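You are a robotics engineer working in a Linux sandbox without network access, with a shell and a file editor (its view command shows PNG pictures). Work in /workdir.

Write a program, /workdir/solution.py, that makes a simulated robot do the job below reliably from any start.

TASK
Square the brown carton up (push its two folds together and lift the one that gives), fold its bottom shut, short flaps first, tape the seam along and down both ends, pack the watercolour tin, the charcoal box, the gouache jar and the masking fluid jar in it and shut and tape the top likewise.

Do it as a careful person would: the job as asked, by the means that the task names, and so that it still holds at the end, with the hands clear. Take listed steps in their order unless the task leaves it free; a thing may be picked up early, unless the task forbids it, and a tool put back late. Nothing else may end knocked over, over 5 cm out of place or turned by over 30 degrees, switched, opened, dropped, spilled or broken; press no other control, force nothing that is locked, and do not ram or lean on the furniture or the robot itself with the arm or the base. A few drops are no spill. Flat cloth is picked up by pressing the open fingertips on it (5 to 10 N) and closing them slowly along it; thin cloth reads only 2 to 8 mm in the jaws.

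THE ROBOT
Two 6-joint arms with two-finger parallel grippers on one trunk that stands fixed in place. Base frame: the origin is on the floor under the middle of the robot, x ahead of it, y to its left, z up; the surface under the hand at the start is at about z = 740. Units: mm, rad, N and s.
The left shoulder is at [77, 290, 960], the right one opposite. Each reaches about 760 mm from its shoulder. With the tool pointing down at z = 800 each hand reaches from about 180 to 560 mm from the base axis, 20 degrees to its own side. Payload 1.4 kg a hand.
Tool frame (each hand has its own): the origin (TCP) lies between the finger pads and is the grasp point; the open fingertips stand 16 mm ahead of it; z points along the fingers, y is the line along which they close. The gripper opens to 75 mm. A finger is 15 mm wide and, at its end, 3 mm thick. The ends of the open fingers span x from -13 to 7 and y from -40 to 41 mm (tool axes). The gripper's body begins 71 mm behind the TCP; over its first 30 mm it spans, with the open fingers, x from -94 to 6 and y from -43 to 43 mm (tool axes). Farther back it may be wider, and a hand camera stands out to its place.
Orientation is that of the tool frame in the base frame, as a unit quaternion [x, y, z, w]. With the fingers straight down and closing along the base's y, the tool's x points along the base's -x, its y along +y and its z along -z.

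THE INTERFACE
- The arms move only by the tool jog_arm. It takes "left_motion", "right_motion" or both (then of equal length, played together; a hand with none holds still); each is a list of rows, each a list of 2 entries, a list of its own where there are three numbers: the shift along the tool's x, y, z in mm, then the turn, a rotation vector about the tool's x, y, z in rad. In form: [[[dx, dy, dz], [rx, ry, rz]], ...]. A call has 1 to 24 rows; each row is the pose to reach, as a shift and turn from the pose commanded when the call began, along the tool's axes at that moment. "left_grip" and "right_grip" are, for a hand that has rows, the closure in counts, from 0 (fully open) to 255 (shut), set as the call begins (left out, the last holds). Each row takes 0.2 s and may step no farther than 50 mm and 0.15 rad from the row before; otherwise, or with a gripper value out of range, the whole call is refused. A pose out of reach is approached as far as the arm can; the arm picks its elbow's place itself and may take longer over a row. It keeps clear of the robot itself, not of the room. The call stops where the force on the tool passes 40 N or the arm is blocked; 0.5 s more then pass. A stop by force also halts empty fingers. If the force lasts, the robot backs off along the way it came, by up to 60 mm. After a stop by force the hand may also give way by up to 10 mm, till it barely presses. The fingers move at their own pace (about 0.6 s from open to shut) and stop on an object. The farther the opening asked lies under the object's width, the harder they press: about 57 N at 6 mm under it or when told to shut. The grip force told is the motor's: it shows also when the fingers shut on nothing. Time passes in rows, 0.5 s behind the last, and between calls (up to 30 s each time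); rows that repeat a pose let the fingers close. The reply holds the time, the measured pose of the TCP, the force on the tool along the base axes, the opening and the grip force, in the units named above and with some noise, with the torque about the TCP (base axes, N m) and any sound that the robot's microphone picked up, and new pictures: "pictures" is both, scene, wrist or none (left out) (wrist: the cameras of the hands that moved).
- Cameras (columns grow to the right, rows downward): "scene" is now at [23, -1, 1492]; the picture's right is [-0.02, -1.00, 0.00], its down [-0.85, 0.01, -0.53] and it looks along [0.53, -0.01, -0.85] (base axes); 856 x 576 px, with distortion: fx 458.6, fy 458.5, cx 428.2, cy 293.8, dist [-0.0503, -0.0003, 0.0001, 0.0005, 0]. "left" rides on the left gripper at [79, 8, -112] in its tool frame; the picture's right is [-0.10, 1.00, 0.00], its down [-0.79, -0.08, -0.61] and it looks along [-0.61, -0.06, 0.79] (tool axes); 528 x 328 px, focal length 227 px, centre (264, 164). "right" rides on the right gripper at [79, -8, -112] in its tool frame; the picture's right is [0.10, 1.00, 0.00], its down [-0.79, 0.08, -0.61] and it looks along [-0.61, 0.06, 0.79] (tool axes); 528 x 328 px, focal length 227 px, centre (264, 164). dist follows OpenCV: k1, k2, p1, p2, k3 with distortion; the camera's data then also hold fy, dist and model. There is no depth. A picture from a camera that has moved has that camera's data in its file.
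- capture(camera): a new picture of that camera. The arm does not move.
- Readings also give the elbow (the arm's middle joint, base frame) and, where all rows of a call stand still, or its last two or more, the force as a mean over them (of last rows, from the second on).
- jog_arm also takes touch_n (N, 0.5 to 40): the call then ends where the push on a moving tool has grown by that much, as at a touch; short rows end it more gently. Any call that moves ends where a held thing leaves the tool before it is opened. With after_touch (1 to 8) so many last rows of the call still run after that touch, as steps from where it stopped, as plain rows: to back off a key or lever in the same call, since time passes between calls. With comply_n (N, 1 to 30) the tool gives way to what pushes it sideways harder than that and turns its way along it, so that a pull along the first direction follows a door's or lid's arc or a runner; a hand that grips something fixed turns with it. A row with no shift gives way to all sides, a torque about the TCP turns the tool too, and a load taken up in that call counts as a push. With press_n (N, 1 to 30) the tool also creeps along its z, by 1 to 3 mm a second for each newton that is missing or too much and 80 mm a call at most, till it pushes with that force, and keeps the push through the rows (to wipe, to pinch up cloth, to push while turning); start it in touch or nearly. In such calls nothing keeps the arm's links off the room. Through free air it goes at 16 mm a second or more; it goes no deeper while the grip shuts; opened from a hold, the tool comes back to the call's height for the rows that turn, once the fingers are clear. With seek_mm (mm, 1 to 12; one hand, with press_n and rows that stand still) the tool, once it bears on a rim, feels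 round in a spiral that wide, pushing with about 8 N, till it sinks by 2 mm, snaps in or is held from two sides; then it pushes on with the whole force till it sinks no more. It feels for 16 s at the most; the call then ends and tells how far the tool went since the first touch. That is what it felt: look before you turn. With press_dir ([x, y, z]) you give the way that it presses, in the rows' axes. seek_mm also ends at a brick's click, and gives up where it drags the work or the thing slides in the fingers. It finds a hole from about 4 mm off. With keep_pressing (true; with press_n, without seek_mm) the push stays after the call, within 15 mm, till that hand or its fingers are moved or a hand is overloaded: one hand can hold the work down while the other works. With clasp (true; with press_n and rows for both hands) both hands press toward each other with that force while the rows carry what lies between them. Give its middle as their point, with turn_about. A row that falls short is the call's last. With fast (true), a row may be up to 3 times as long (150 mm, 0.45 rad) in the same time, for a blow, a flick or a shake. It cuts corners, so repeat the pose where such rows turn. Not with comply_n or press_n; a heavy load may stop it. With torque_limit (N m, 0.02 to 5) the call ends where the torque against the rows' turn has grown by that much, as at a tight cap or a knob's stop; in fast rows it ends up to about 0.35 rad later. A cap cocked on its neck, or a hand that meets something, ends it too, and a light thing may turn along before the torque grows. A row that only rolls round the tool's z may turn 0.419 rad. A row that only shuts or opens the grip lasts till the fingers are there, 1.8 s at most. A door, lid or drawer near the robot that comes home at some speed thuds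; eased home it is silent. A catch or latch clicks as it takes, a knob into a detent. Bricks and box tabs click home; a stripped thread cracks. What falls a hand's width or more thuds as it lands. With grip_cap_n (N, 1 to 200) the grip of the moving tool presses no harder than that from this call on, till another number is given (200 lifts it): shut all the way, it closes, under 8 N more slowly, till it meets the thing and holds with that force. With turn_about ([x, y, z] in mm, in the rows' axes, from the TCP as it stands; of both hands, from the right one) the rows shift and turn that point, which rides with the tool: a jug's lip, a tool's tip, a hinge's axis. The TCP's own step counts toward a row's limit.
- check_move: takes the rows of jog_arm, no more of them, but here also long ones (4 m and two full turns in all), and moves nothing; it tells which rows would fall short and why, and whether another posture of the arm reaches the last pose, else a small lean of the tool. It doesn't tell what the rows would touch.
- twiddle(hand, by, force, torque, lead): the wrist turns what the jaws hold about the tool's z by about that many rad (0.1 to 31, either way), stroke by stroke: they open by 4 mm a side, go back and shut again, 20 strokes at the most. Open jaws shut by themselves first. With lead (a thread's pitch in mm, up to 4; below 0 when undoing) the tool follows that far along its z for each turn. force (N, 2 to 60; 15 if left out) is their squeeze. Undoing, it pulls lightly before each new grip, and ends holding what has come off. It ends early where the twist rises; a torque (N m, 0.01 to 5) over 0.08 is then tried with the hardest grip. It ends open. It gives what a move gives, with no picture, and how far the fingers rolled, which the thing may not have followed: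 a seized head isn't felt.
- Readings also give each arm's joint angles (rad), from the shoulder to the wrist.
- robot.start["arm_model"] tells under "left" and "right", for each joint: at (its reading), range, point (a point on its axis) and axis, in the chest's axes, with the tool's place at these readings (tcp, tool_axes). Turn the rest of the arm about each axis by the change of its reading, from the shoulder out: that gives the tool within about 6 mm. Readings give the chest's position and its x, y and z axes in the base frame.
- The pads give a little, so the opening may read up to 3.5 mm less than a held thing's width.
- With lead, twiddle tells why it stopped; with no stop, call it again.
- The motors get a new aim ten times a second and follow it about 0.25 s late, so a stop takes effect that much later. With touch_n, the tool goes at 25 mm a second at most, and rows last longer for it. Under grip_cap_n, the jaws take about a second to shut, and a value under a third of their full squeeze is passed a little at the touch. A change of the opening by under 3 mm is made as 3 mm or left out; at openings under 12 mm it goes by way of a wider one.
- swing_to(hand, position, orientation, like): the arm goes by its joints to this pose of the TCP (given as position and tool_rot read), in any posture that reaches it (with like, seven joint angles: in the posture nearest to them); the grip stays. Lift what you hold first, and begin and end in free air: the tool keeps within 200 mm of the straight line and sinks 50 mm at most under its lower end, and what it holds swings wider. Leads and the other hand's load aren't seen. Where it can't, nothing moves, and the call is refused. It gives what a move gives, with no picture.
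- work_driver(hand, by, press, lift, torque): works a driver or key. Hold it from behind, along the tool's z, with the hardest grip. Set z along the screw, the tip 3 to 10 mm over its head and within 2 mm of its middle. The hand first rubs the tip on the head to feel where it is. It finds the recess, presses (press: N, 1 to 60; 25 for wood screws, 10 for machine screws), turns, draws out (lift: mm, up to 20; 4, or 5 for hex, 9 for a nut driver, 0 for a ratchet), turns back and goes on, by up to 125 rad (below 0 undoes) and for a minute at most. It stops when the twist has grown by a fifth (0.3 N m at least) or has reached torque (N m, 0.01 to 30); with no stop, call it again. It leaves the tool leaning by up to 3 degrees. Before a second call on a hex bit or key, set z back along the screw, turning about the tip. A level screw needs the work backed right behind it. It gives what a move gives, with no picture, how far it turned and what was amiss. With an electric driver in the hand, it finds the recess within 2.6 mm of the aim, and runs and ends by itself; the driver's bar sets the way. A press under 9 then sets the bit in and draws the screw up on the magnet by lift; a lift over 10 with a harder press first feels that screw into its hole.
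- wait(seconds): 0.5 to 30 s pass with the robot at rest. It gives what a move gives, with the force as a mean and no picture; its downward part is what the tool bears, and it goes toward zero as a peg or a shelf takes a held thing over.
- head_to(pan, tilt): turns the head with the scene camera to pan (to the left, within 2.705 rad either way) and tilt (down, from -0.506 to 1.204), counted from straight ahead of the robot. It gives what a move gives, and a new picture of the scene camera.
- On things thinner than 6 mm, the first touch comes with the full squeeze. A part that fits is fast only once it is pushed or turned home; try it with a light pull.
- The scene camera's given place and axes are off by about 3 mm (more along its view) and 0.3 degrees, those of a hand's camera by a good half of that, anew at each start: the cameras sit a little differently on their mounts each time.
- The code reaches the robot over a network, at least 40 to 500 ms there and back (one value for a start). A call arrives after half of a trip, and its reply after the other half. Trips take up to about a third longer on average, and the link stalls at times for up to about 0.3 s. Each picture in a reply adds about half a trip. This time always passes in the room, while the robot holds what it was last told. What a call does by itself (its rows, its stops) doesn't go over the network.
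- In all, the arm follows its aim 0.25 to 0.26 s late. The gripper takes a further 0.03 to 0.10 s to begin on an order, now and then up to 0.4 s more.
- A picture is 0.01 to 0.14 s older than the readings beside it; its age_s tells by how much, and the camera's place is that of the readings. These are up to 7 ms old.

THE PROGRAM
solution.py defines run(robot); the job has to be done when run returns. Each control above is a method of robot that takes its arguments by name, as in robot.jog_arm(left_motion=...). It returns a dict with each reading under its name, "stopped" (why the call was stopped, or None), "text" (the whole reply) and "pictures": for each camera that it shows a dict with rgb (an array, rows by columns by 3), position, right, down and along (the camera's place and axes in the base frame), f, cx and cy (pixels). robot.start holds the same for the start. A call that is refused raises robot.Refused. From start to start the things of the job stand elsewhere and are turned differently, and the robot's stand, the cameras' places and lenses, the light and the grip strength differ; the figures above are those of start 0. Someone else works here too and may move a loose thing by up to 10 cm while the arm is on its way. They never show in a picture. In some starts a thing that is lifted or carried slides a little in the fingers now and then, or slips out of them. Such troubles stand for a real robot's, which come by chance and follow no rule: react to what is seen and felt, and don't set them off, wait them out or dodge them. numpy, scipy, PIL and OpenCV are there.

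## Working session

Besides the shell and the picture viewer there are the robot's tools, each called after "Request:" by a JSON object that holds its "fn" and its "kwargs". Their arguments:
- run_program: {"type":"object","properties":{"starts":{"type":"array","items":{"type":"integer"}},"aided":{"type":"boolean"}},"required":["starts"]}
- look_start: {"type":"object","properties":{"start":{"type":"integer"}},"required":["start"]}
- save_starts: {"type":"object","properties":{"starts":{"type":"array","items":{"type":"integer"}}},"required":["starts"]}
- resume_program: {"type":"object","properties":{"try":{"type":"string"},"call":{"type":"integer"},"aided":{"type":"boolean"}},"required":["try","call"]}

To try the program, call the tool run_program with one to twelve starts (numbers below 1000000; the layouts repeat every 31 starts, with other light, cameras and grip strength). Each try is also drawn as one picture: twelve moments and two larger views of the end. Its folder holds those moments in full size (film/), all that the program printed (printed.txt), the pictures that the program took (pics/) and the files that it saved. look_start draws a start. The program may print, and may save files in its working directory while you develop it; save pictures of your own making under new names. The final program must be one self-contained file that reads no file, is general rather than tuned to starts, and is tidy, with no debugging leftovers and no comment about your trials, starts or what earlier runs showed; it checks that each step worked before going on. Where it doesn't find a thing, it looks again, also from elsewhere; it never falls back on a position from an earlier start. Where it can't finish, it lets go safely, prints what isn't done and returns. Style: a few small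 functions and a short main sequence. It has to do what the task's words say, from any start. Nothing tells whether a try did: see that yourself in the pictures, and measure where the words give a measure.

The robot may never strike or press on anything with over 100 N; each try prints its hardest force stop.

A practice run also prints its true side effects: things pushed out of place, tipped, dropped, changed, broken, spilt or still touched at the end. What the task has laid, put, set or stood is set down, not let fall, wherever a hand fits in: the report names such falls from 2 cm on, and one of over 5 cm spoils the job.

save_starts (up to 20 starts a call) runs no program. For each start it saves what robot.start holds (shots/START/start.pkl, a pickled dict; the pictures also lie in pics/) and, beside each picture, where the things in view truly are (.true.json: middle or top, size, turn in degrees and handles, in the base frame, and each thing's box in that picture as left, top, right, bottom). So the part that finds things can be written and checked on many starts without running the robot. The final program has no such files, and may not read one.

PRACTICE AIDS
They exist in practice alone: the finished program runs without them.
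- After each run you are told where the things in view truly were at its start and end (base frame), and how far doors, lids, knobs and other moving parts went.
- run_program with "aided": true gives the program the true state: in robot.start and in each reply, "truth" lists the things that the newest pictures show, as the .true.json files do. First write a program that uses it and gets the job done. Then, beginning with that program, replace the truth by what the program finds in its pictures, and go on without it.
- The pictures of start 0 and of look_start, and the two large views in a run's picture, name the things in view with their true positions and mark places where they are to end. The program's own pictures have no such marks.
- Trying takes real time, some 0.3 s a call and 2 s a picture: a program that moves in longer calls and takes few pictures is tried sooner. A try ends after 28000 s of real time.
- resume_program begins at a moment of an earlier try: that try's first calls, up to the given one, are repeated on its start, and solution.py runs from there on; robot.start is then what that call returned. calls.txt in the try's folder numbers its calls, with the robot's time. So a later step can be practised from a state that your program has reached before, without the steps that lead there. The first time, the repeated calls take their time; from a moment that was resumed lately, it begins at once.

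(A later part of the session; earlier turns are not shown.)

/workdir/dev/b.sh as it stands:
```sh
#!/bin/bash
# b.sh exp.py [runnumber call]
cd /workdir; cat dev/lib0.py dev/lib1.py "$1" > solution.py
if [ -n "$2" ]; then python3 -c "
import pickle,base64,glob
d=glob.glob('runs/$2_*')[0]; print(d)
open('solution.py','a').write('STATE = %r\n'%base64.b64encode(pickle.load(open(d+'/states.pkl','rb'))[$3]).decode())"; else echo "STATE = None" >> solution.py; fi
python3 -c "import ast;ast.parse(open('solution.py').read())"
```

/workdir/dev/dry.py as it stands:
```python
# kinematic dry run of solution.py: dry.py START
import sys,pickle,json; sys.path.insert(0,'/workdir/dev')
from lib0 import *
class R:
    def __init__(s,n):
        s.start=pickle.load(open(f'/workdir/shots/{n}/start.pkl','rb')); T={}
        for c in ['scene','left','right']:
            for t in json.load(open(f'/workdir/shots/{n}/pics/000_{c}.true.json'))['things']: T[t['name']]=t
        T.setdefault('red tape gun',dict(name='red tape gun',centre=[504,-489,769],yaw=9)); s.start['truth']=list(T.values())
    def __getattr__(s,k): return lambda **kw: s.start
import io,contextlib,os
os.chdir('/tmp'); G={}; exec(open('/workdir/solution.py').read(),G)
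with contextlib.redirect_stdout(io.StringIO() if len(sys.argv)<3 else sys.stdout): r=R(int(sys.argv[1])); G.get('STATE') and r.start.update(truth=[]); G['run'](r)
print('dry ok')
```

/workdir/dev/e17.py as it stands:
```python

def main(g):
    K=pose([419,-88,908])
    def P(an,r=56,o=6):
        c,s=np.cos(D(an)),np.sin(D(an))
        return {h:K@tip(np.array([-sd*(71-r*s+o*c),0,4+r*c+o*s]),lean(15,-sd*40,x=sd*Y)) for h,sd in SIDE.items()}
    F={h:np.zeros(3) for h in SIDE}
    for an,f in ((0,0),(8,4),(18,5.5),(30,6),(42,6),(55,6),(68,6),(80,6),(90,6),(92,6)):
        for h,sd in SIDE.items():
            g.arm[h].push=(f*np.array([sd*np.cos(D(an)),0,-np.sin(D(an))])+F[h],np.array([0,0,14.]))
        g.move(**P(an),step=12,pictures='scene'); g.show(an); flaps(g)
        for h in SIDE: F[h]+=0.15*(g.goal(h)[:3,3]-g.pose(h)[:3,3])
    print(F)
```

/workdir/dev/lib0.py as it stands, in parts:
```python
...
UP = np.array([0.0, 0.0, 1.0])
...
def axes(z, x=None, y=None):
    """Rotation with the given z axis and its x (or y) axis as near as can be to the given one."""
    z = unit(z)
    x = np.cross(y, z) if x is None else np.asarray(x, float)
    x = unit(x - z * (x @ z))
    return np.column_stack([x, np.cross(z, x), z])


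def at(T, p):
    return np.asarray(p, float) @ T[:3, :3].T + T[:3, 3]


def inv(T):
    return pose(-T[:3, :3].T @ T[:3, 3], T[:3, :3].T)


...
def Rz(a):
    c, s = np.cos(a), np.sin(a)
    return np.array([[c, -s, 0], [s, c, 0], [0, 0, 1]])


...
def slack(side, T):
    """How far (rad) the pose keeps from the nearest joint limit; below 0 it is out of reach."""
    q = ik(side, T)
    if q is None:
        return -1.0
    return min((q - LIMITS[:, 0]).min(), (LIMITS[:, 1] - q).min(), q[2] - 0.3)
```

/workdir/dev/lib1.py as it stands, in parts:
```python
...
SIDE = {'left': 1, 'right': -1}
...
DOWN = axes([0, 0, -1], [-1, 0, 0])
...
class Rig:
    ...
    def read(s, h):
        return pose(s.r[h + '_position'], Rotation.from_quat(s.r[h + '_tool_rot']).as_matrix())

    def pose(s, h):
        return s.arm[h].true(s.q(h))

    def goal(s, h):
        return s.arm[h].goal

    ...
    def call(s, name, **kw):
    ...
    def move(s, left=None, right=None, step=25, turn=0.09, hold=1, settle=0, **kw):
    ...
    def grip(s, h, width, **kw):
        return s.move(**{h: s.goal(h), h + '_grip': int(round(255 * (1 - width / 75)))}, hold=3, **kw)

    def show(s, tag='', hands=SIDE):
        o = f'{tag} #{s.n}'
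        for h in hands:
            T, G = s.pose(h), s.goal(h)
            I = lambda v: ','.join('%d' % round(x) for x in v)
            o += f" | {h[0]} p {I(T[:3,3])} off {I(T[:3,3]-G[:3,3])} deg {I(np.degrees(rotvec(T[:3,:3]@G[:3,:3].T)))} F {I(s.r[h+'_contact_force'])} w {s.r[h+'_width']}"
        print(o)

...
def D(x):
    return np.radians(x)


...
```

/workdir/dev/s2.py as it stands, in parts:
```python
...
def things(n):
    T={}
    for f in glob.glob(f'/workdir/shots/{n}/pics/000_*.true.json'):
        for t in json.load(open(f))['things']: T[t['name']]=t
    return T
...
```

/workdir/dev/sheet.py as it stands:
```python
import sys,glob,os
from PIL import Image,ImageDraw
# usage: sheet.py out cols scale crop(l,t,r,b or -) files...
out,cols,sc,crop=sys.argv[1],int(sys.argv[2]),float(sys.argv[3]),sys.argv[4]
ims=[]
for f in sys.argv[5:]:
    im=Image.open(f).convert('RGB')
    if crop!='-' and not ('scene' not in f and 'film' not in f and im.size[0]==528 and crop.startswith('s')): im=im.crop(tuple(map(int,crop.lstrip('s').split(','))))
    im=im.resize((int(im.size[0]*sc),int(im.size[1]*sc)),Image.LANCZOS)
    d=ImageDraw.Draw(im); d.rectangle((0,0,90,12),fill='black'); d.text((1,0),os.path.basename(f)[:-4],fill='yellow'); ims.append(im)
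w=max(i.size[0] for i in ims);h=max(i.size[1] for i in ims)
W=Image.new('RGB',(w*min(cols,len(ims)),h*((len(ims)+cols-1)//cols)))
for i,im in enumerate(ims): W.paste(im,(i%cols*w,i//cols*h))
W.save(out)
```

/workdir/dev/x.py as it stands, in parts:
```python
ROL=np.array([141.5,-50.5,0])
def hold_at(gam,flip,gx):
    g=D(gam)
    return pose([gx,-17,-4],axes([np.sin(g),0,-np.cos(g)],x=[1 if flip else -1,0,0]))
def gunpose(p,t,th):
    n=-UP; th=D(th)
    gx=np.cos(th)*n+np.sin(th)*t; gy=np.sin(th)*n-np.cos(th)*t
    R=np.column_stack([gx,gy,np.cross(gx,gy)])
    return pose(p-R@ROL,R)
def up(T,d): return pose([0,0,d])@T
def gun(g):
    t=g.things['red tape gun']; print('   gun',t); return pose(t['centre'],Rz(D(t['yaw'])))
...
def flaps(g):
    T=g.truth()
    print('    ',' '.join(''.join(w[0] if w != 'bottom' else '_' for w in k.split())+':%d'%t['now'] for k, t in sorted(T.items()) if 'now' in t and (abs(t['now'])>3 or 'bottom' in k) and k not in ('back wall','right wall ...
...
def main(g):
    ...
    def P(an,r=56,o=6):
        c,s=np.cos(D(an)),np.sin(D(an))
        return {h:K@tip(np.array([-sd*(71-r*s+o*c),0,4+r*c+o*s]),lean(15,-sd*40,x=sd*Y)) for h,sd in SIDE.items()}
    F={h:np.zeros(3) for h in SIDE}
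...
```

```bash
cd /workdir/dev
sed -i 's/np.array(\[-sd\*(71-r\*s+o\*c),0,4+r\*c+o\*s\]),lean(15,-sd\*40,x=sd\*Y)/np.array([-sd*(71-r*s+o*c),sd*an\/12,4+r*c+o*s]),lean(20,-sd*54,x=sd*Y)/' e17.py; sed -i 's/    F={h:np/    g.move(**P(0,56,22))\n    F={h:np/' e17.py
cat g0.py e17.py > x.py; ./b.sh dev/x.py 037 109;  python3 dry.py 1 v | grep -E "ERR|ok|Err"
```

```text
runs/037_start1
dry ok
```

Request:
{"fn": "resume_program", "kwargs": {"try": "037_start1", "call": 109, "aided": true}}

```text
start 1: the program ran to its end; ended at 212 s after 11 calls; force stops 0; side effects: kit carton back bottom is still touched; kit carton front bottom is still touched; picture: runs/039_start1/film.png
truly, at the start (base frame, mm): brown carton middle [402.0, -53.0, 742.0], turned -97.0 degrees; watercolour tin middle [436.0, 133.0, 751.0], turned 90.0 degrees; brown carton inside top [358.0, -48.0, 813.0], turned -97.0 degrees; charcoal box middle [624.0, 222.0, 753.0], turned 26.0 degrees; gouache jar middle [421.0, 218.0, 761.0], turned 131.0 degrees; masking fluid jar middle [577.0, 105.0, 761.0], turned -72.0 degrees; brown carton back bottom flap middle [300.0, -182.0, 751.0], turned to 0.0 degrees (shut 90.0, open 0.0); brown carton front bottom flap middle [317.0, -43.0, 742.0], turned to 0.0 degrees (shut 90.0, open 0.0); brown carton left bottom flap middle [324.0, -14.0, 748.0], turned to 0.0 degrees (shut 90.0, open 0.0); brown carton back wall middle [386.0, -192.0, 751.0], turned to 178.0 degrees (shut 90.0, open 0.0); brown carton left wall middle [406.0, -23.0, 748.0], turned to 2.0 degrees (shut 90.0, open 0.0); brown carton left top flap middle [488.0, -33.0, 748.0], turned to 0.0 degrees (shut 90.0, open 0.0); brown carton back top flap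 middle [472.0, -202.0, 751.0], turned to 0.0 degrees (shut 90.0, open 0.0); brown carton front top flap middle [488.0, -63.0, 742.0], turned to 0.0 degrees (shut 90.0, open 0.0)
truly, at the end (base frame, mm): brown carton middle [353.0, -81.0, 861.0], turned -99.0 degrees; watercolour tin middle [437.0, 135.0, 751.0], turned 90.0 degrees; brown carton inside top [424.0, -92.0, 906.0], turned -99.0 degrees; charcoal box middle [624.0, 222.0, 753.0], turned 26.0 degrees; gouache jar middle [421.0, 218.0, 761.0], turned 131.0 degrees; brown carton front bottom flap middle [389.0, -87.0, 912.0], turned to 90.3 degrees (shut 90.0, open 0.0); brown carton back bottom flap middle [460.0, -99.0, 912.0], turned to 90.1 degrees (shut 90.0, open 0.0); brown carton right bottom flap middle [415.0, -158.0, 908.0], turned to 90.0 degrees (shut 90.0, open 0.0); brown carton left bottom flap middle [434.0, -27.0, 908.0], turned to 90.0 degrees (shut 90.0, open 0.0); brown carton back wall middle [495.0, -104.0, 861.0], turned to 90.7 degrees (shut 90.0, open 0.0); brown carton left wall middle [440.0, 8.0, 861.0], turned to 89.3 degrees (shut 90.0, open 0.0); brown carton right wall middle [409.0, -194.0, 861.0], turned to 89.3 degrees (shut 90.0, open 0.0); brown carton front top flap middle [353.0, -81.0, 775.0], turned to -1.1 degrees (shut 90.0, open 0.0); brown carton back top flap middle [494.0, -104.0, 775.0], turned to 1.5 degrees (shut 90.0, open 0.0); brown carton left top flap middle [440.0, 7.0, 779.0], turned to 1.0 degrees (shut 90.0, open 0.0); brown carton right top flap middle [409.0, -194.0, 779.0], turned to -0.0 degrees (shut 90.0, open 0.0)
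truly, parts that move: brown carton back bottom flap turns from 90 (shut) to 0 (open) degrees: 0 at the start, 0 to 90.3 on the way, 90.1 at the end; brown carton front bottom flap turns from 90 (shut) to 0 (open) degrees: 0 at the start, -1.2 to 90.3 on the way, 90.3 at the end; brown carton left bottom flap turns from 90 (shut) to 0 (open) degrees: 0 at the start, 0 to 91.8 on the way, 90 at the end; brown carton back wall turns from 90 (shut) to 0 (open) degrees: 178 at the start, 90.6 to 178 on the way, 90.7 at the end; brown carton left wall turns from 90 (shut) to 0 (open) degrees: 2 at the start, 2 to 89.4 on the way, 89.3 at the end; brown carton left top flap turns from 90 (shut) to 0 (open) degrees: 0 at the start, 0 to 1 on the way, 1 at the end; brown carton back top flap turns from 90 (shut) to 0 (open) degrees: 0 at the start, 0 to 1.5 on the way, 1.5 at the end; brown carton front top flap turns from 90 (shut) to 0 (open) degrees: 0 at the start, -1.1 to 1.3 on the way, -1.1 at the end
0 #111 | l p 335,-75,975 off -3,0,-2 deg 0,0,0 F -2,2,-1 w 0.0 | r p 496,-102,978 off 4,-2,1 deg 0,-1,0 F 3,0,0 w 0.0
     b_f:2 f_f:0 l_f:85 lw:87 r_f:86 [[411.0, -86.0, 906.0], -92.0] 90 []
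8 #112 | l p 348,-72,975 off 1,3,-3 deg 1,0,1 F -5,2,0 w 0.0 | r p 482,-100,979 off -3,1,1 deg 0,0,0 F 6,-2,2 w 0.0
     b_f:12 f_f:7 l_f:85 lw:88 r_f:85 [[414.0, -85.0, 906.0], -94.0] 90 []
18 #113 | l p 357,-72,974 off 1,2,-3 deg 1,0,1 F -7,2,1 w 0.0 | r p 470,-102,973 off -5,0,-4 deg 0,1,0 F 7,0,3 w 0.0
     b_f:26 f_f:11 l_f:85 lw:89 r_f:85 [[420.0, -89.0, 906.0], -97.0] 90 []
30 #114 | l p 365,-73,971 off -3,0,-2 deg 0,1,0 F -9,3,1 w 0.0 | r p 466,-105,970 off 2,-2,-3 deg 0,-1,-1 F 8,-1,1 w 0.0
     b_f:31 f_f:18 l_f:85 lw:89 r_f:85 [[423.0, -91.0, 906.0], -98.0] 90 []
42 #115 | l p 375,-75,968 off -3,-3,1 deg -1,0,-1 F -8,3,3 w 0.0 | r p 461,-104,966 off 7,0,-1 deg 0,-2,0 F 9,2,2 w 0.0
     b_f:36 f_f:29 l_f:85 lw:89 r_f:85 [[423.0, -92.0, 906.0], -99.0] 90 []
55 #116 | l p 384,-76,961 off -3,-5,3 deg -1,0,-1 F -7,1,5 w 0.0 | r p 447,-106,956 off 2,-1,-2 deg 0,-1,0 F 6,0,4 w 0.0
     b_f:54 f_f:43 l_f:86 lw:89 r_f:87 [[423.0, -92.0, 906.0], -99.0] 90 []
68 #117 | l p 398,-68,949 off 4,2,1 deg 0,-1,0 F -2,0,5 w 0.0 | r p 436,-107,945 off -1,-1,-3 deg -1,0,0 F 5,0,4 w 0.0
     b_f:70 f_f:63 l_f:88 lw:89 r_f:88 [[423.0, -92.0, 906.0], -99.0] 90 []
80 #118 | l p 402,-66,933 off 3,2,-4 deg 0,0,1 F -1,-1,7 w 0.0 | r p 423,-108,931 off -10,0,-6 deg 0,2,0 F 1,0,4 w 0.0
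     b_f:86 f_f:81 l_f:89 lw:89 r_f:89 [[423.0, -92.0, 906.0], -99.0] 90 []
90 #119 | l p 402,-67,926 off 1,0,-1 deg 0,-1,0 F 0,1,6 w 0.0 | r p 425,-105,924 off -6,3,-3 deg 0,2,0 F -1,0,5 w 0.0
     b_f:90 f_f:90 l_f:90 lw:89 r_f:90 [[424.0, -92.0, 906.0], -99.0] 90 []
92 #120 | l p 402,-68,926 off 1,0,1 deg 0,-1,0 F 0,1,6 w 0.0 | r p 434,-107,925 off 3,1,0 deg 0,-1,0 F 0,0,4 w 0.0
     b_f:90 f_f:90 l_f:90 lw:89 r_f:90 [[424.0, -92.0, 906.0], -99.0] 90 []
{'left': array([-0. , -0.2,  1.3]), 'right': array([ 0.8, -0.1,  2.8])}
```

```bash
cd /workdir/dev
cat >> g0.py <<'E'
def aimz(az,pit,x):
    return axes([np.cos(D(pit))*np.cos(D(az)),np.cos(D(pit))*np.sin(D(az)),-np.sin(D(pit))],x=x)
def fetch(g):
    g.things.setdefault('red tape gun',dict(centre=[504,-489,769],yaw=9))
    G=gun(g); H=hold_at(0,0,-72)
    g.move(right=[pose([380,-400,950],DOWN),up(G@H,100)],step=45,turn=.14,right_grip=0)
    g.move(right=up(G@H,40),settle=1); g.move(right=G@H,settle=1,step=15)
    g.grip('right',0)
    g.arm['right'].load=(3*UP,at(inv(H),[20,0,0]))
    G2=pose([450,-420,769],Rz(D(70)))
    g.move(right=[up(G@H,40),up(G2@H,40),up(G2@H,3)],step=15)
    g.arm['right'].load=None
    g.move(right=G2@H,step=15); g.grip('right',75)
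    g.move(right=up(G2@H,70),pictures='both'); G=gun(g)
    H=hold_at(15,1,-48)
    mid=pose([400,-480,880],Rz(D(-20))@DOWN)
    g.move(right=[mid,up(G@H,70)],step=45,turn=.14)
    g.move(right=up(G@H,40),settle=1); g.move(right=G@H,settle=1,step=15)
    g.grip('right',0,pictures='both'); G=gun(g)
    g.mem['H']=H=inv(G)@g.pose('right'); print(H)
    g.arm['right'].load=(3*UP,at(inv(H),[20,0,0]))
    g.move(right=up(G@H,150),pictures='scene',hold=3); g.show('lift',['right']); gun(g)
E
cat > e18.py <<'E'

def main(g):
    K=pose([424,-92,914],Rz(D(-9)))
    for h in SIDE: g.arm[h].push=None
    g.move(**{h:pose([-sd*15,sd*10,70])@g.goal(h) for h,sd in SIDE.items()},step=12,pictures='scene'); flaps(g)
    g.move(**{h:pose([-sd*15,sd*80,20])@g.goal(h) for h,sd in SIDE.items()},pictures='scene'); flaps(g)
    fetch(g); flaps(g)
    R=K[:3,:3]@aimz(-75,45,-UP)
    def L(z,y=70): return pose(at(K,[0,y,z])-R@[7,0,16],R)
    g.move(left=L(75),left_grip=0,settle=1,pictures='both'); flaps(g)
    for z,F,w in ((45,1,75),(30,5,70),(15,8,60),(0,12,50)):
        g.arm['left'].push=(-F*UP,np.array([7,0,16.]))
        g.move(left=L(z),left_grip=int(255*(1-w/75)),step=8,pictures='scene'); g.show(z,['left']); flaps(g)
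E
cat g0.py e18.py > x.py; ./b.sh dev/x.py 039 120;  python3 dry.py 1 v | grep -E "ERR|ok|Err"
```

```text
runs/039_start1
ERR right out of reach [ 453.  -509.8  839.7] [-0.7  0.6  1.8  0.7  1.4  2.1]
dry ok
```

```bash
cd /workdir/dev; sed -i "s/    g.move(right=up(G2@H,70),pictures='both'); G=gun(g)/    g.things['red tape gun']=dict(centre=[450,-420,769],yaw=70); g.move(right=up(G2@H,70),pictures='both'); G=gun(g)/" g0.py
cat g0.py e18.py > x.py; ./b.sh dev/x.py 039 120;  python3 dry.py 1 v | grep -E "ERR|ok|Err"
```

```text
runs/039_start1
ERR right out of reach [ 314.4 -203.4 1042.4] [0.2 0.1 1.4 1.6 1.5 0.8]
dry ok
```

Request:
{"fn": "resume_program", "kwargs": {"try": "039_start1", "call": 120, "aided": true}}

```text
start 1: the program ran to its end; ended at 268 s after 26 calls; force stops 0; side effects: kit carton back bottom is still touched; kit carton front bottom is still touched; kit gun is still touched; picture: runs/040_start1/film.png
truly, at the start (base frame, mm): brown carton middle [402.0, -53.0, 742.0], turned -97.0 degrees; watercolour tin middle [436.0, 133.0, 751.0], turned 90.0 degrees; brown carton inside top [358.0, -48.0, 813.0], turned -97.0 degrees; charcoal box middle [624.0, 222.0, 753.0], turned 26.0 degrees; gouache jar middle [421.0, 218.0, 761.0], turned 131.0 degrees; masking fluid jar middle [577.0, 105.0, 761.0], turned -72.0 degrees; brown carton back bottom flap middle [300.0, -182.0, 751.0], turned to 0.0 degrees (shut 90.0, open 0.0); brown carton front bottom flap middle [317.0, -43.0, 742.0], turned to 0.0 degrees (shut 90.0, open 0.0); brown carton left bottom flap middle [324.0, -14.0, 748.0], turned to 0.0 degrees (shut 90.0, open 0.0); brown carton back wall middle [386.0, -192.0, 751.0], turned to 178.0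 degrees (shut 90.0, open 0.0); brown carton left wall middle [406.0, -23.0, 748.0], turned to 2.0 degrees (shut 90.0, open 0.0); brown carton left top flap middle [488.0, -33.0, 748.0], turned to 0.0 degrees (shut 90.0, open 0.0); brown carton back top flap middle [472.0, -202.0, 751.0], turned to 0.0 degrees (shut 90.0, open 0.0); brown carton front top flap middle [488.0, -63.0, 742.0], turned to 0.0 degrees (shut 90.0, open 0.0)
truly, at the end (base frame, mm): brown carton middle [353.0, -81.0, 861.0], turned -97.0 degrees; watercolour tin middle [437.0, 135.0, 751.0], turned 90.0 degrees; brown carton inside top [424.0, -90.0, 906.0], turned -97.0 degrees; charcoal box middle [624.0, 222.0, 753.0], turned 26.0 degrees; gouache jar middle [421.0, 218.0, 761.0], turned 131.0 degrees; masking fluid jar middle [577.0, 105.0, 761.0], turned -72.0 degrees; brown carton left bottom flap middle [432.0, -26.0, 908.0], turned to 90.2 degrees (shut 90.0, open 0.0); brown carton left wall middle [437.0, 9.0, 861.0], turned to 88.4 degrees (shut 90.0, open 0.0); red tape gun middle [443.0, -416.0, 915.0], turned 70.0 degrees; brown carton front bottom flap middle [389.0, -86.0, 912.0], turned to 90.3 degrees (shut 90.0, open 0.0); brown carton back bottom flap middle [460.0, -99.0, 912.0], turned to 90.3 degrees (shut 90.0, open 0.0); brown carton back wall middle [495.0, -103.0, 861.0], turned to 91.6 degrees (shut 90.0, open 0.0); brown carton right bottom flap middle [417.0, -158.0, 908.0], turned to 90.2 degrees (shut 90.0, open 0.0); brown carton left top flap middle [437.0, 8.0, 779.0], turned to 1.0 degrees (shut 90.0, open 0.0); brown carton front top flap middle [353.0, -81.0, 775.0], turned to -0.7 degrees (shut 90.0, open 0.0); brown carton right wall middle [411.0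, -193.0, 861.0], turned to 88.4 degrees (shut 90.0, open 0.0)
truly, parts that move: brown carton back bottom flap turns from 90 (shut) to 0 (open) degrees: 0 at the start, 0 to 90.3 on the way, 90.3 at the end; brown carton front bottom flap turns from 90 (shut) to 0 (open) degrees: 0 at the start, -1.2 to 90.3 on the way, 90.3 at the end; brown carton left bottom flap turns from 90 (shut) to 0 (open) degrees: 0 at the start, 0 to 91.8 on the way, 90.2 at the end; brown carton back wall turns from 90 (shut) to 0 (open) degrees: 178 at the start, 90.6 to 178 on the way, 91.6 at the end; brown carton left wall turns from 90 (shut) to 0 (open) degrees: 2 at the start, 2 to 89.4 on the way, 88.4 at the end; brown carton left top flap turns from 90 (shut) to 0 (open) degrees: 0 at the start, 0 to 1 on the way, 1 at the end; brown carton back top flap turns from 90 (shut) to 0 (open) degrees: 0 at the start, 0 to 1.5 on the way, 1.3 at the end; brown carton front top flap turns from 90 (shut) to 0 (open) degrees: 0 at the start, -1.1 to 1.7 on the way, -0.7 at the end
     b_f:49 f_f:49 l_f:87 lw:89 r_f:87 [[424.0, -92.0, 906.0], -99.0] 90 []
     b_f:49 f_f:49 l_f:87 lw:89 r_f:87 [[424.0, -92.0, 906.0], -99.0] 90 []
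   gun {'name': 'red tape gun', 'centre': [504.0, -489.0, 769.0], 'size': [307.0, 125.0, 58.0], 'yaw': 9.0, 'tilt': 0, 'foot_top_z': [740.0, 798.0], 'handles': [[414.0, -521.0, 769.0]]}
   gun {'name': 'red tape gun', 'centre': [446.0, -416.0, 769.0], 'size': [307.0, 125.0, 58.0], 'yaw': 70.0, 'tilt': 0, 'foot_top_z': [740.0, 798.0], 'handles': [[430.0, -509.0, 769.0]]}
   gun {'name': 'red tape gun', 'centre': [444.0, -415.0, 769.0], 'size': [307.0, 125.0, 58.0], 'yaw': 70.0, 'tilt': 0, 'foot_top_z': [740.0, 798.0], 'handles': [[428.0, -508.0, 769.0]]}
[[  1.   -0.    0.3 -49.1]
 [ -0.   -1.   -0.  -20.5]
 [  0.3   0.   -1.   -4.6]
 [  0.    0.    0.    1. ]]
lift #140 | r p 447,-468,911 off 0,0,-3 deg 0,0,0 F 0,-1,-4 w 21.8
   gun {'name': 'red tape gun', 'centre': [444.0, -416.0, 914.0], 'size': [307.0, 125.0, 58.0], 'yaw': 70.0, 'tilt': 0, 'foot_top_z': [883.0, 944.0], 'handles': [[427.0, -509.0, 914.0]]}
     b_f:49 f_f:49 l_f:87 lw:89 r_f:87 [[424.0, -92.0, 906.0], -99.0] 90 []
     b_f:49 f_f:49 l_f:87 lw:89 r_f:87 [[424.0, -92.0, 906.0], -99.0] 90 []
45 #143 | l p 431,-15,973 off -4,2,-2 deg 1,1,0 F 1,-1,1 w 74.7
     b_f:49 f_f:49 l_f:87 lw:89 r_f:87 [[424.0, -92.0, 906.0], -99.0] 90 []
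30 #144 | l p 428,-12,949 off -6,4,-11 deg 2,3,0 F 0,0,5 w 71.0
     b_f:65 f_f:56 l_f:87 lw:89 r_f:88 [[420.0, -91.0, 906.0], -98.0] 90 []
15 #145 | l p 431,-13,938 off -3,4,-7 deg 1,2,1 F 0,1,9 w 59.9
     b_f:77 f_f:75 l_f:88 lw:89 r_f:89 [[420.0, -91.0, 906.0], -98.0] 90 []
0 #146 | l p 431,-13,926 off -3,3,-5 deg 1,1,1 F -1,2,16 w 50.0
     b_f:90 f_f:90 l_f:90 lw:88 r_f:90 [[424.0, -90.0, 906.0], -97.0] 90 []
```

```bash
cd /workdir/dev
cat > e19.py <<'E'

def main(g):
    K=pose([424,-92,914],Rz(D(-7))); H=g.mem['H']; t=K[:3,1]
    def P(y,z,th): return gunpose(at(K,[0,y,z]),t,th)@H
    def st(tag):
        G=inv(K)@g.pose('right')@inv(H); print(tag,g.n,'roller',at(G,ROL),'axis',G[:3,2]*57,'F',g.r['right_contact_force'],'FL',g.r['left_contact_force'],[(k,g.r[k]) for k in g.r if k not in g.robot.start]); flaps(g)
    def push(y,z): g.arm['right'].push=(y*t+z*UP,at(inv(H),ROL))
    g.move(right=[up(g.goal('right'),30),P(-190,0,10),P(-135,-45,10)],step=30,turn=.12,settle=1,pictures='both'); st('near'); g.call('capture',camera='left')
    g.move(right=P(-116,-45,10),step=6); st('touch')
    push(5,0); g.move(right=P(-115,-45,10),step=6,hold=4,pictures='both'); st('press')
    push(5,2); g.move(right=P(-115,-20,10),step=5,pictures='both'); st('up')
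    g.move(right=P(-115,0,10),step=5,pictures='both'); st('up')
    push(4,-3); g.move(right=P(-111,9,5),step=5)
    push(2,-5); g.move(right=P(-100,12,0),step=5,pictures='both'); st('corner'); g.call('capture',camera='left')
    g.move(right=P(-60,12,-5),step=6,pictures='both'); st('top'); g.call('capture',camera='left')
    g.move(right=P(-20,12,-5),step=6,pictures='both'); st('top'); g.call('capture',camera='left')
E
cat g0.py e19.py > x.py; ./b.sh dev/x.py 040 146;  python3 dry.py 1 v | grep -E "ERR|ok|Err"
```

```text
runs/040_start1
dry ok
```

Request:
{"fn": "resume_program", "kwargs": {"try": "040_start1", "call": 146, "aided": true}}

```text
start 1: the program ran to its end; ended at 296 s after 14 calls; force stops 0; side effects: kit carton back bottom is still touched; kit carton front bottom is still touched; kit gun is still touched; picture: runs/041_start1/film.png
truly, at the start (base frame, mm): brown carton middle [402.0, -53.0, 742.0], turned -97.0 degrees; watercolour tin middle [436.0, 133.0, 751.0], turned 90.0 degrees; brown carton inside top [358.0, -48.0, 813.0], turned -97.0 degrees; charcoal box middle [624.0, 222.0, 753.0], turned 26.0 degrees; gouache jar middle [421.0, 218.0, 761.0], turned 131.0 degrees; masking fluid jar middle [577.0, 105.0, 761.0], turned -72.0 degrees; brown carton back bottom flap middle [300.0, -182.0, 751.0], turned to 0.0 degrees (shut 90.0, open 0.0); brown carton front bottom flap middle [317.0, -43.0, 742.0], turned to 0.0 degrees (shut 90.0, open 0.0); brown carton left bottom flap middle [324.0, -14.0, 748.0], turned to 0.0 degrees (shut 90.0, open 0.0); brown carton back wall middle [386.0, -192.0, 751.0], turned to 178.0 degrees (shut 90.0, open 0.0); brown carton left wall middle [406.0, -23.0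, 748.0], turned to 2.0 degrees (shut 90.0, open 0.0); brown carton left top flap middle [488.0, -33.0, 748.0], turned to 0.0 degrees (shut 90.0, open 0.0); brown carton back top flap middle [472.0, -202.0, 751.0], turned to 0.0 degrees (shut 90.0, open 0.0); brown carton front top flap middle [488.0, -63.0, 742.0], turned to 0.0 degrees (shut 90.0, open 0.0)
truly, at the end (base frame, mm): brown carton middle [354.0, -81.0, 861.0], turned -97.0 degrees; watercolour tin middle [437.0, 135.0, 751.0], turned 90.0 degrees; brown carton inside top [425.0, -90.0, 906.0], turned -97.0 degrees; charcoal box middle [624.0, 222.0, 753.0], turned 26.0 degrees; gouache jar middle [421.0, 218.0, 761.0], turned 131.0 degrees; masking fluid jar middle [577.0, 105.0, 761.0], turned -72.0 degrees; brown carton left bottom flap middle [433.0, -27.0, 908.0], turned to 90.2 degrees (shut 90.0, open 0.0); brown carton left wall middle [438.0, 9.0, 861.0], turned to 88.4 degrees (shut 90.0, open 0.0); red tape gun middle [416.0, -134.0, 1068.0], turned -77.0 degrees; brown carton front bottom flap middle [389.0, -86.0, 912.0], turned to 90.3 degrees (shut 90.0, open 0.0); brown carton back bottom flap middle [461.0, -99.0, 912.0], turned to 90.3 degrees (shut 90.0, open 0.0); brown carton back wall middle [496.0, -103.0, 861.0], turned to 91.6 degrees (shut 90.0, open 0.0); brown carton right bottom flap middle [418.0, -158.0, 908.0], turned to 90.2 degrees (shut 90.0, open 0.0); brown carton left top flap middle [438.0, 8.0, 779.0], turned to 1.0 degrees (shut 90.0, open 0.0); brown carton front top flap middle [353.0, -81.0, 775.0], turned to -1.3 degrees (shut 90.0, open 0.0); brown carton right wall middle [412.0, -193.0, 861.0], turned to 88.4 degrees (shut 90.0, open 0.0)
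truly, parts that move: brown carton back bottom flap turns from 90 (shut) to 0 (open) degrees: 0 at the start, 0 to 90.3 on the way, 90.3 at the end; brown carton front bottom flap turns from 90 (shut) to 0 (open) degrees: 0 at the start, 0 to 90.3 on the way, 90.3 at the end; brown carton left bottom flap turns from 90 (shut) to 0 (open) degrees: 0 at the start, 0 to 90.2 on the way, 90.2 at the end; brown carton back wall turns from 90 (shut) to 0 (open) degrees: 178 at the start, 91.6 to 178 on the way, 91.6 at the end; brown carton left wall turns from 90 (shut) to 0 (open) degrees: 2 at the start, 2 to 89.3 on the way, 88.4 at the end; brown carton left top flap turns from 90 (shut) to 0 (open) degrees: 0 at the start, 0 to 1 on the way, 1 at the end; brown carton back top flap turns from 90 (shut) to 0 (open) degrees: 0 at the start, 0 to 0 on the way, 0 at the end; brown carton front top flap turns from 90 (shut) to 0 (open) degrees: 0 at the start, -1.3 to 1.7 on the way, -1.3 at the end
near 148 roller [   3.2 -137.3  -36.6] axis [-57.    0.6  -1.2] F [-0.1, -0.6, -5.7] FL [-0.5, 1.4, 14.6] [("right joints allow a turn about the tool's z of", [1.745, -2.269])]
     b_f:90 f_f:90 l_f:90 lw:88 r_f:90 [[425.0, -90.0, 906.0], -97.0] 90 []
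touch 150 roller [  -2.4 -118.8  -48.5] axis [-57.    0.1   0.5] F [-1.4, -1.7, -5.3] FL [-0.5, 1.2, 13.9] [("right joints allow a turn about the tool's z of", [1.745, -2.269])]
     b_f:90 f_f:90 l_f:90 lw:88 r_f:90 [[425.0, -90.0, 906.0], -97.0] 90 []
press 151 roller [  -2.9 -111.8  -46.6] axis [-57.   -0.3   0.5] F [-2.6, -4.8, -6.5] FL [-0.1, 1.2, 14.8] [('left_mean force', [-0.89, 1.72, 14.63]), ('right_mean force', [-2.5, -5.36, -5.62]), ("right joints allow a turn about the tool's z of", [1.571, -2.269]), ('heard', 'rip')]
     b_f:90 f_f:90 l_f:90 lw:88 r_f:90 [[425.0, -90.0, 906.0], -97.0] 90 ['rip']
up 152 roller [  11.  -111.3   -6.5] axis [-56.9   0.6  -2.7] F [0.0, -5.7, -6.1] FL [-1.0, 1.4, 15.0] [("right joints allow a turn about the tool's z of", [1.571, -2.269]), ('heard', 'rip')]
     b_f:90 f_f:90 l_f:90 lw:88 r_f:90 [[425.0, -90.0, 906.0], -97.0] 90 ['rip']
up 153 roller [  5.9 -60.2  34.2] axis [-56.7  -4.   -4.3] F [-1.4, 0.4, -5.5] FL [0.0, 1.1, 14.1] [("right joints allow a turn about the tool's z of", [1.571, -2.269]), ('heard', 'rip')]
     b_f:90 f_f:90 l_f:90 lw:88 r_f:90 [[425.0, -90.0, 906.0], -97.0] 90 ['rip']
corner 155 roller [ -5.7 -69.2  10.5] axis [-56.9  -3.    0.5] F [-1.1, -0.8, -0.7] FL [-0.3, 0.7, 13.9] [("right joints allow a turn about the tool's z of", [1.92, -2.269]), ('heard', 'rip')]
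     b_f:90 f_f:90 l_f:90 lw:88 r_f:90 [[425.0, -90.0, 906.0], -97.0] 90 ['rip']
top 157 roller [ -1.  -33.9  10.6] axis [-57.   -1.9   0.3] F [-1.1, -1.7, -0.9] FL [-0.4, 1.9, 15.3] [("right joints allow a turn about the tool's z of", [1.92, -2.269]), ('heard', 'rip')]
     b_f:90 f_f:90 l_f:90 lw:88 r_f:90 [[425.0, -90.0, 906.0], -97.0] 90 ['rip']
top 159 roller [-1.4  6.5 10. ] axis [-57.   -1.9   0.2] F [-1.0, -2.3, -0.2] FL [-1.3, 1.3, 15.3] [("right joints allow a turn about the tool's z of", [1.745, -2.269]), ('heard', 'rip, rip')]
     b_f:90 f_f:90 l_f:90 lw:88 r_f:90 [[425.0, -90.0, 906.0], -97.0] 90 ['rip, rip']
```

```bash
cd /workdir; rm -f dev/*.png; ls runs/041_start1/pics | grep png | tr '\n' ' '; P=runs/041_start1/pics; python3 dev/sheet.py dev/a.png 3 1 s250,120,778,448 $(ls $P/*_left.png | tail -3) $(ls $P/*_scene.png | tail -3) $(ls $P/*_right.png | tail -3)
```

```text
193_scene.png 195_right.png 195_scene.png 196_left.png 198_right.png 198_scene.png 199_right.png 199_scene.png 200_right.png 200_scene.png 202_right.png 202_scene.png 203_left.png 204_right.png 204_scene.png 205_left.png 206_right.png 206_scene.png 207_left.png 
```

View /workdir/dev/a.png

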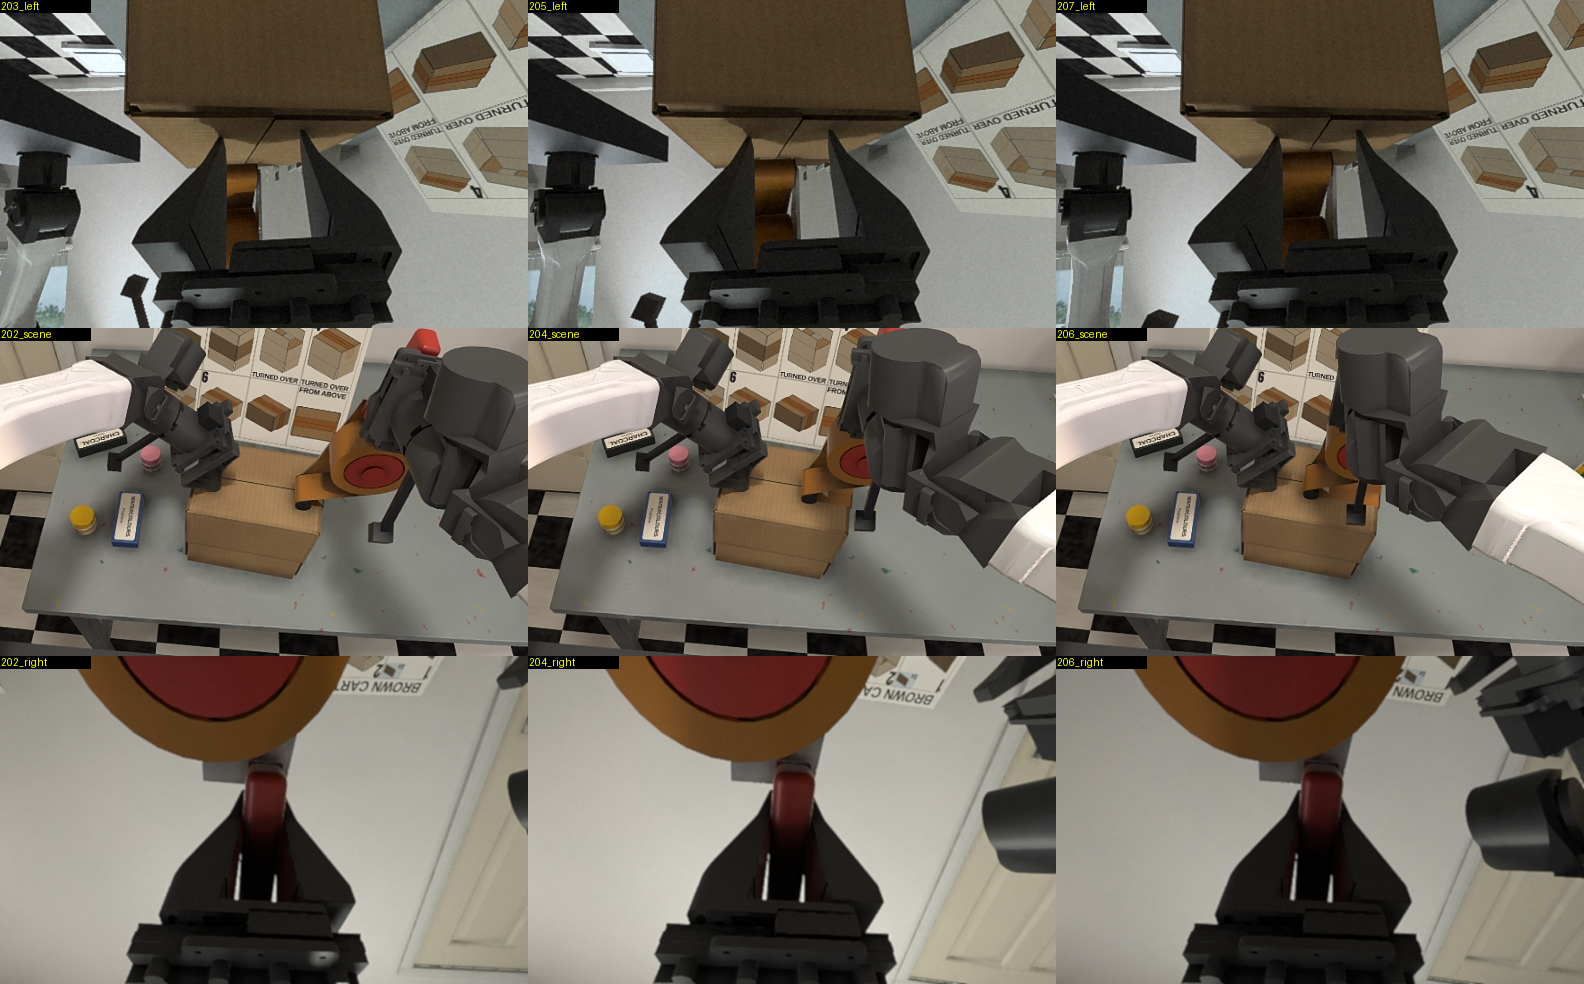

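```bash
cd /workdir; rm -f dev/*.png; P=runs/041_start1/pics; python3 dev/sheet.py dev/a.png 3 2.6 420,210,620,390 $P/198_scene.png $P/199_scene.png $P/200_scene.png $P/202_scene.png $P/204_scene.png $P/206_scene.png
```

```text
(no output)
```

View /workdir/dev/a.png

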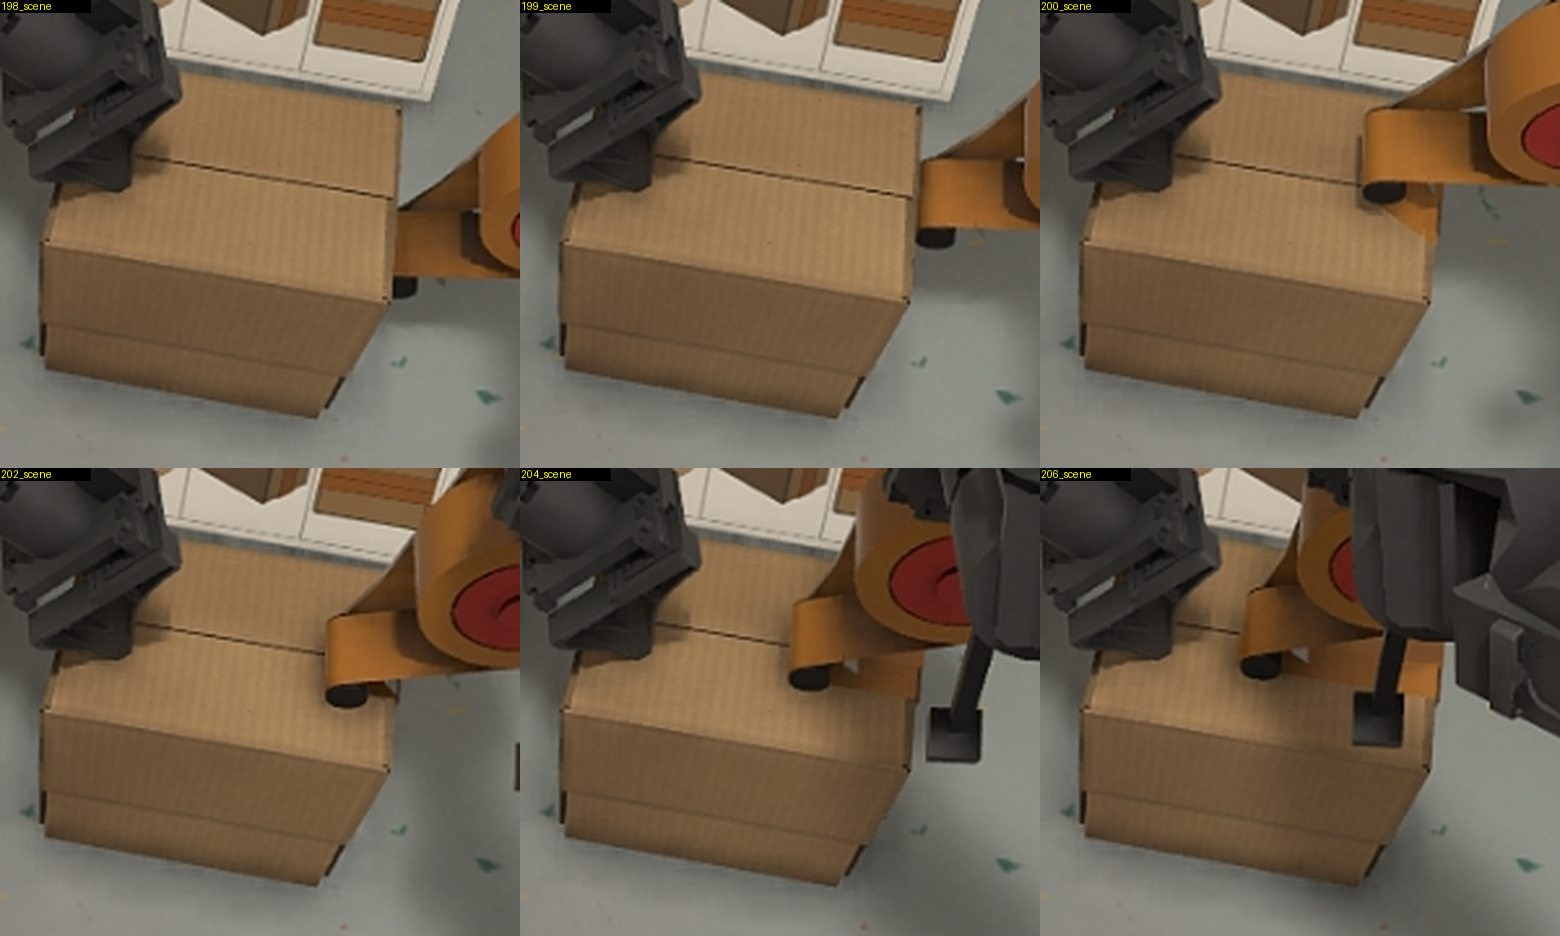

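```bash
cd /workdir/dev
cat >> g0.py <<'E'
class Tape:
    def __init__(s,g,K): s.g,s.K,s.H,s.t=g,K,g.mem['H'],K[:3,1]
    def P(s,y,z,th,x=0): return gunpose(at(s.K,[x,y,z]),s.t,th)@s.H
    def st(s,tag):
        g=s.g; G=inv(s.K)@g.pose('right')@inv(s.H); print(tag,g.n,'roller',at(G,ROL).round(),'th %d'%np.degrees(np.arctan2(G[1,0],-G[2,0])),'F',g.r['right_contact_force'],'FL',g.r['left_contact_force'],end=''); flaps(g)
    def push(s,y,z): s.g.arm['right'].push=(y*s.t+z*UP,at(inv(s.H),ROL))
E
cat > e20.py <<'E'

def main(g):
    T=Tape(g,pose([424,-92,914],Rz(D(-7)))); P,st,push=T.P,T.st,T.push
    g.arm['left'].push=None
    g.move(left=pose([0,10,30])@g.goal('left'),step=8,pictures='scene'); st('left off')
    g.move(left=[pose([0,120,30])@g.goal('left'),pose([400,420,960],aimz(-20,60,-UP))],step=40,pictures='scene'); st('left away')
    push(0,-5)
    for y,th in ((30,-15),(60,-30),(85,-45),(100,-55)):
        g.move(right=P(y,12,th),step=6,turn=.05,pictures='scene'); st(y)
    push(0,-1)
    for y,z,th in ((110,8,-62),(115,-3,-65),(113,-20,-65),(110,-45,-65)):
        g.move(right=P(y,z,th),step=5,turn=.05,pictures='scene'); st((y,z))
E
cat g0.py e20.py > x.py; ./b.sh dev/x.py 041 159;  python3 dry.py 1 v | grep -E "ERR|ok|Err"
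```

```text
runs/041_start1
ERR right out of reach [ 451.5   94.  1085.7] None
dry ok
```

```bash
cd /workdir/dev; cat > s8.py <<'E'
from lib0 import *
D=np.radians; SIDE={'left':1,'right':-1}
exec(open('g0.py').read())
import itertools
path=[(-115,-45,0),(-115,0,0),(0,12,-10),(60,12,-30),(100,12,-55),(115,-3,-65),(113,-45,-65),(113,-45,-40)]
for top in (914,844):
  res=[]
  for x,y,psi,gam,gx in itertools.product((400,440),(-60,-100,-140,-180,-220,-260),(75,90,105,120,135,150),(-15,0,15,30),(-48,)):
    K=pose([x,y,top],Rz(D(psi-90))); H=hold_at(gam,1,gx)
    s=[slack(-1,gunpose(at(K,[0,a,b]),K[:3,1],th)@H) for a,b,th in path]
    res.append((min(s),x,y,psi,gam,np.round(s,2)))
  res.sort(key=lambda r:-r[0])
  for r in [r for r in res if r[1]==440][:14]+[r for r in res if r[1]==400][:4]: print(top,'%.2f'%r[0],*r[1:])
E
python3 s8.py
```

```text
914 0.61 440 -100 135 15 [0.77 0.77 1.05 0.89 0.74 0.61 0.61 0.73]
914 0.60 440 -60 135 15 [0.86 0.86 1.1  1.   0.72 0.6  0.6  0.87]
914 0.57 440 -140 135 15 [0.67 0.67 1.02 0.81 0.69 0.62 0.57 0.6 ]
914 0.55 440 -140 105 0 [0.56 0.69 0.72 0.84 0.61 0.55 0.55 0.66]
914 0.54 440 -60 120 0 [0.74 0.86 0.82 0.92 0.74 0.68 0.54 0.7 ]
914 0.53 440 -60 150 30 [0.79 0.53 0.99 1.13 0.72 0.54 0.54 0.85]
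914 0.53 440 -100 105 0 [0.55 0.69 0.78 0.78 0.57 0.53 0.53 0.62]
914 0.51 440 -100 150 30 [0.72 0.51 0.95 1.04 0.73 0.53 0.54 0.73]
914 0.51 440 -220 120 15 [0.7  0.7  0.94 0.8  0.64 0.51 0.51 0.63]
914 0.50 440 -60 105 0 [0.57 0.71 0.86 0.72 0.55 0.5  0.51 0.59]
914 0.49 440 -60 150 15 [0.63 0.63 0.95 0.86 0.65 0.57 0.49 0.59]
914 0.48 440 -260 90 0 [0.49 0.64 0.64 0.76 0.57 0.52 0.48 0.63]
914 0.48 440 -180 120 15 [0.8  0.8  0.95 0.87 0.6  0.48 0.49 0.75]
914 0.47 440 -260 120 15 [0.6  0.6  0.95 0.74 0.61 0.54 0.47 0.52]
914 0.52 400 -60 120 0 [0.6  0.73 0.72 0.85 0.65 0.59 0.52 0.69]
914 0.50 400 -60 150 15 [0.64 0.64 1.   0.8  0.64 0.58 0.5  0.56]
914 0.50 400 -60 135 15 [0.87 0.87 1.   0.94 0.61 0.5  0.5  0.75]
914 0.49 400 -100 135 15 [0.76 0.76 0.95 0.84 0.61 0.49 0.5  0.7 ]
844 0.54 440 -60 150 30 [0.79 0.79 1.11 0.86 0.71 0.54 0.54 0.65]
844 0.48 440 -100 150 30 [0.72 0.72 1.02 0.77 0.57 0.52 0.48 0.52]
844 0.47 440 -60 135 15 [0.86 0.86 0.85 0.77 0.72 0.6  0.47 0.73]
844 0.46 440 -140 120 15 [0.81 0.91 0.72 0.73 0.57 0.46 0.46 0.71]
844 0.45 440 -180 120 15 [0.8  0.8  0.69 0.62 0.6  0.48 0.45 0.59]
844 0.44 440 -100 120 15 [0.79 0.91 0.78 0.85 0.54 0.44 0.45 0.67]
844 0.43 440 -60 120 15 [0.79 0.91 0.85 0.87 0.52 0.43 0.43 0.64]
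844 0.42 440 -60 105 0 [0.42 0.51 0.67 0.72 0.55 0.5  0.51 0.59]
844 0.41 440 -260 105 15 [0.74 0.83 0.64 0.63 0.52 0.41 0.42 0.63]
844 0.41 440 -220 135 30 [0.69 0.69 0.99 0.67 0.5  0.42 0.41 0.43]
844 0.40 440 -180 135 30 [0.75 0.75 1.02 0.74 0.59 0.4  0.41 0.55]
844 0.40 440 -140 135 30 [0.82 0.82 1.04 0.82 0.56 0.4  0.4  0.69]
844 0.40 440 -100 105 0 [0.4  0.49 0.57 0.69 0.57 0.53 0.47 0.51]
844 0.39 440 -100 135 30 [0.9  0.9  1.08 0.93 0.55 0.39 0.39 0.76]
844 0.50 400 -60 135 15 [0.86 0.87 0.74 0.71 0.61 0.5  0.5  0.7 ]
844 0.43 400 -60 150 30 [0.8  0.8  1.06 0.8  0.6  0.43 0.43 0.64]
844 0.41 400 -100 135 15 [0.76 0.76 0.68 0.59 0.61 0.49 0.41 0.54]
844 0.41 400 -100 150 30 [0.73 0.73 1.01 0.71 0.58 0.41 0.41 0.5 ]
```

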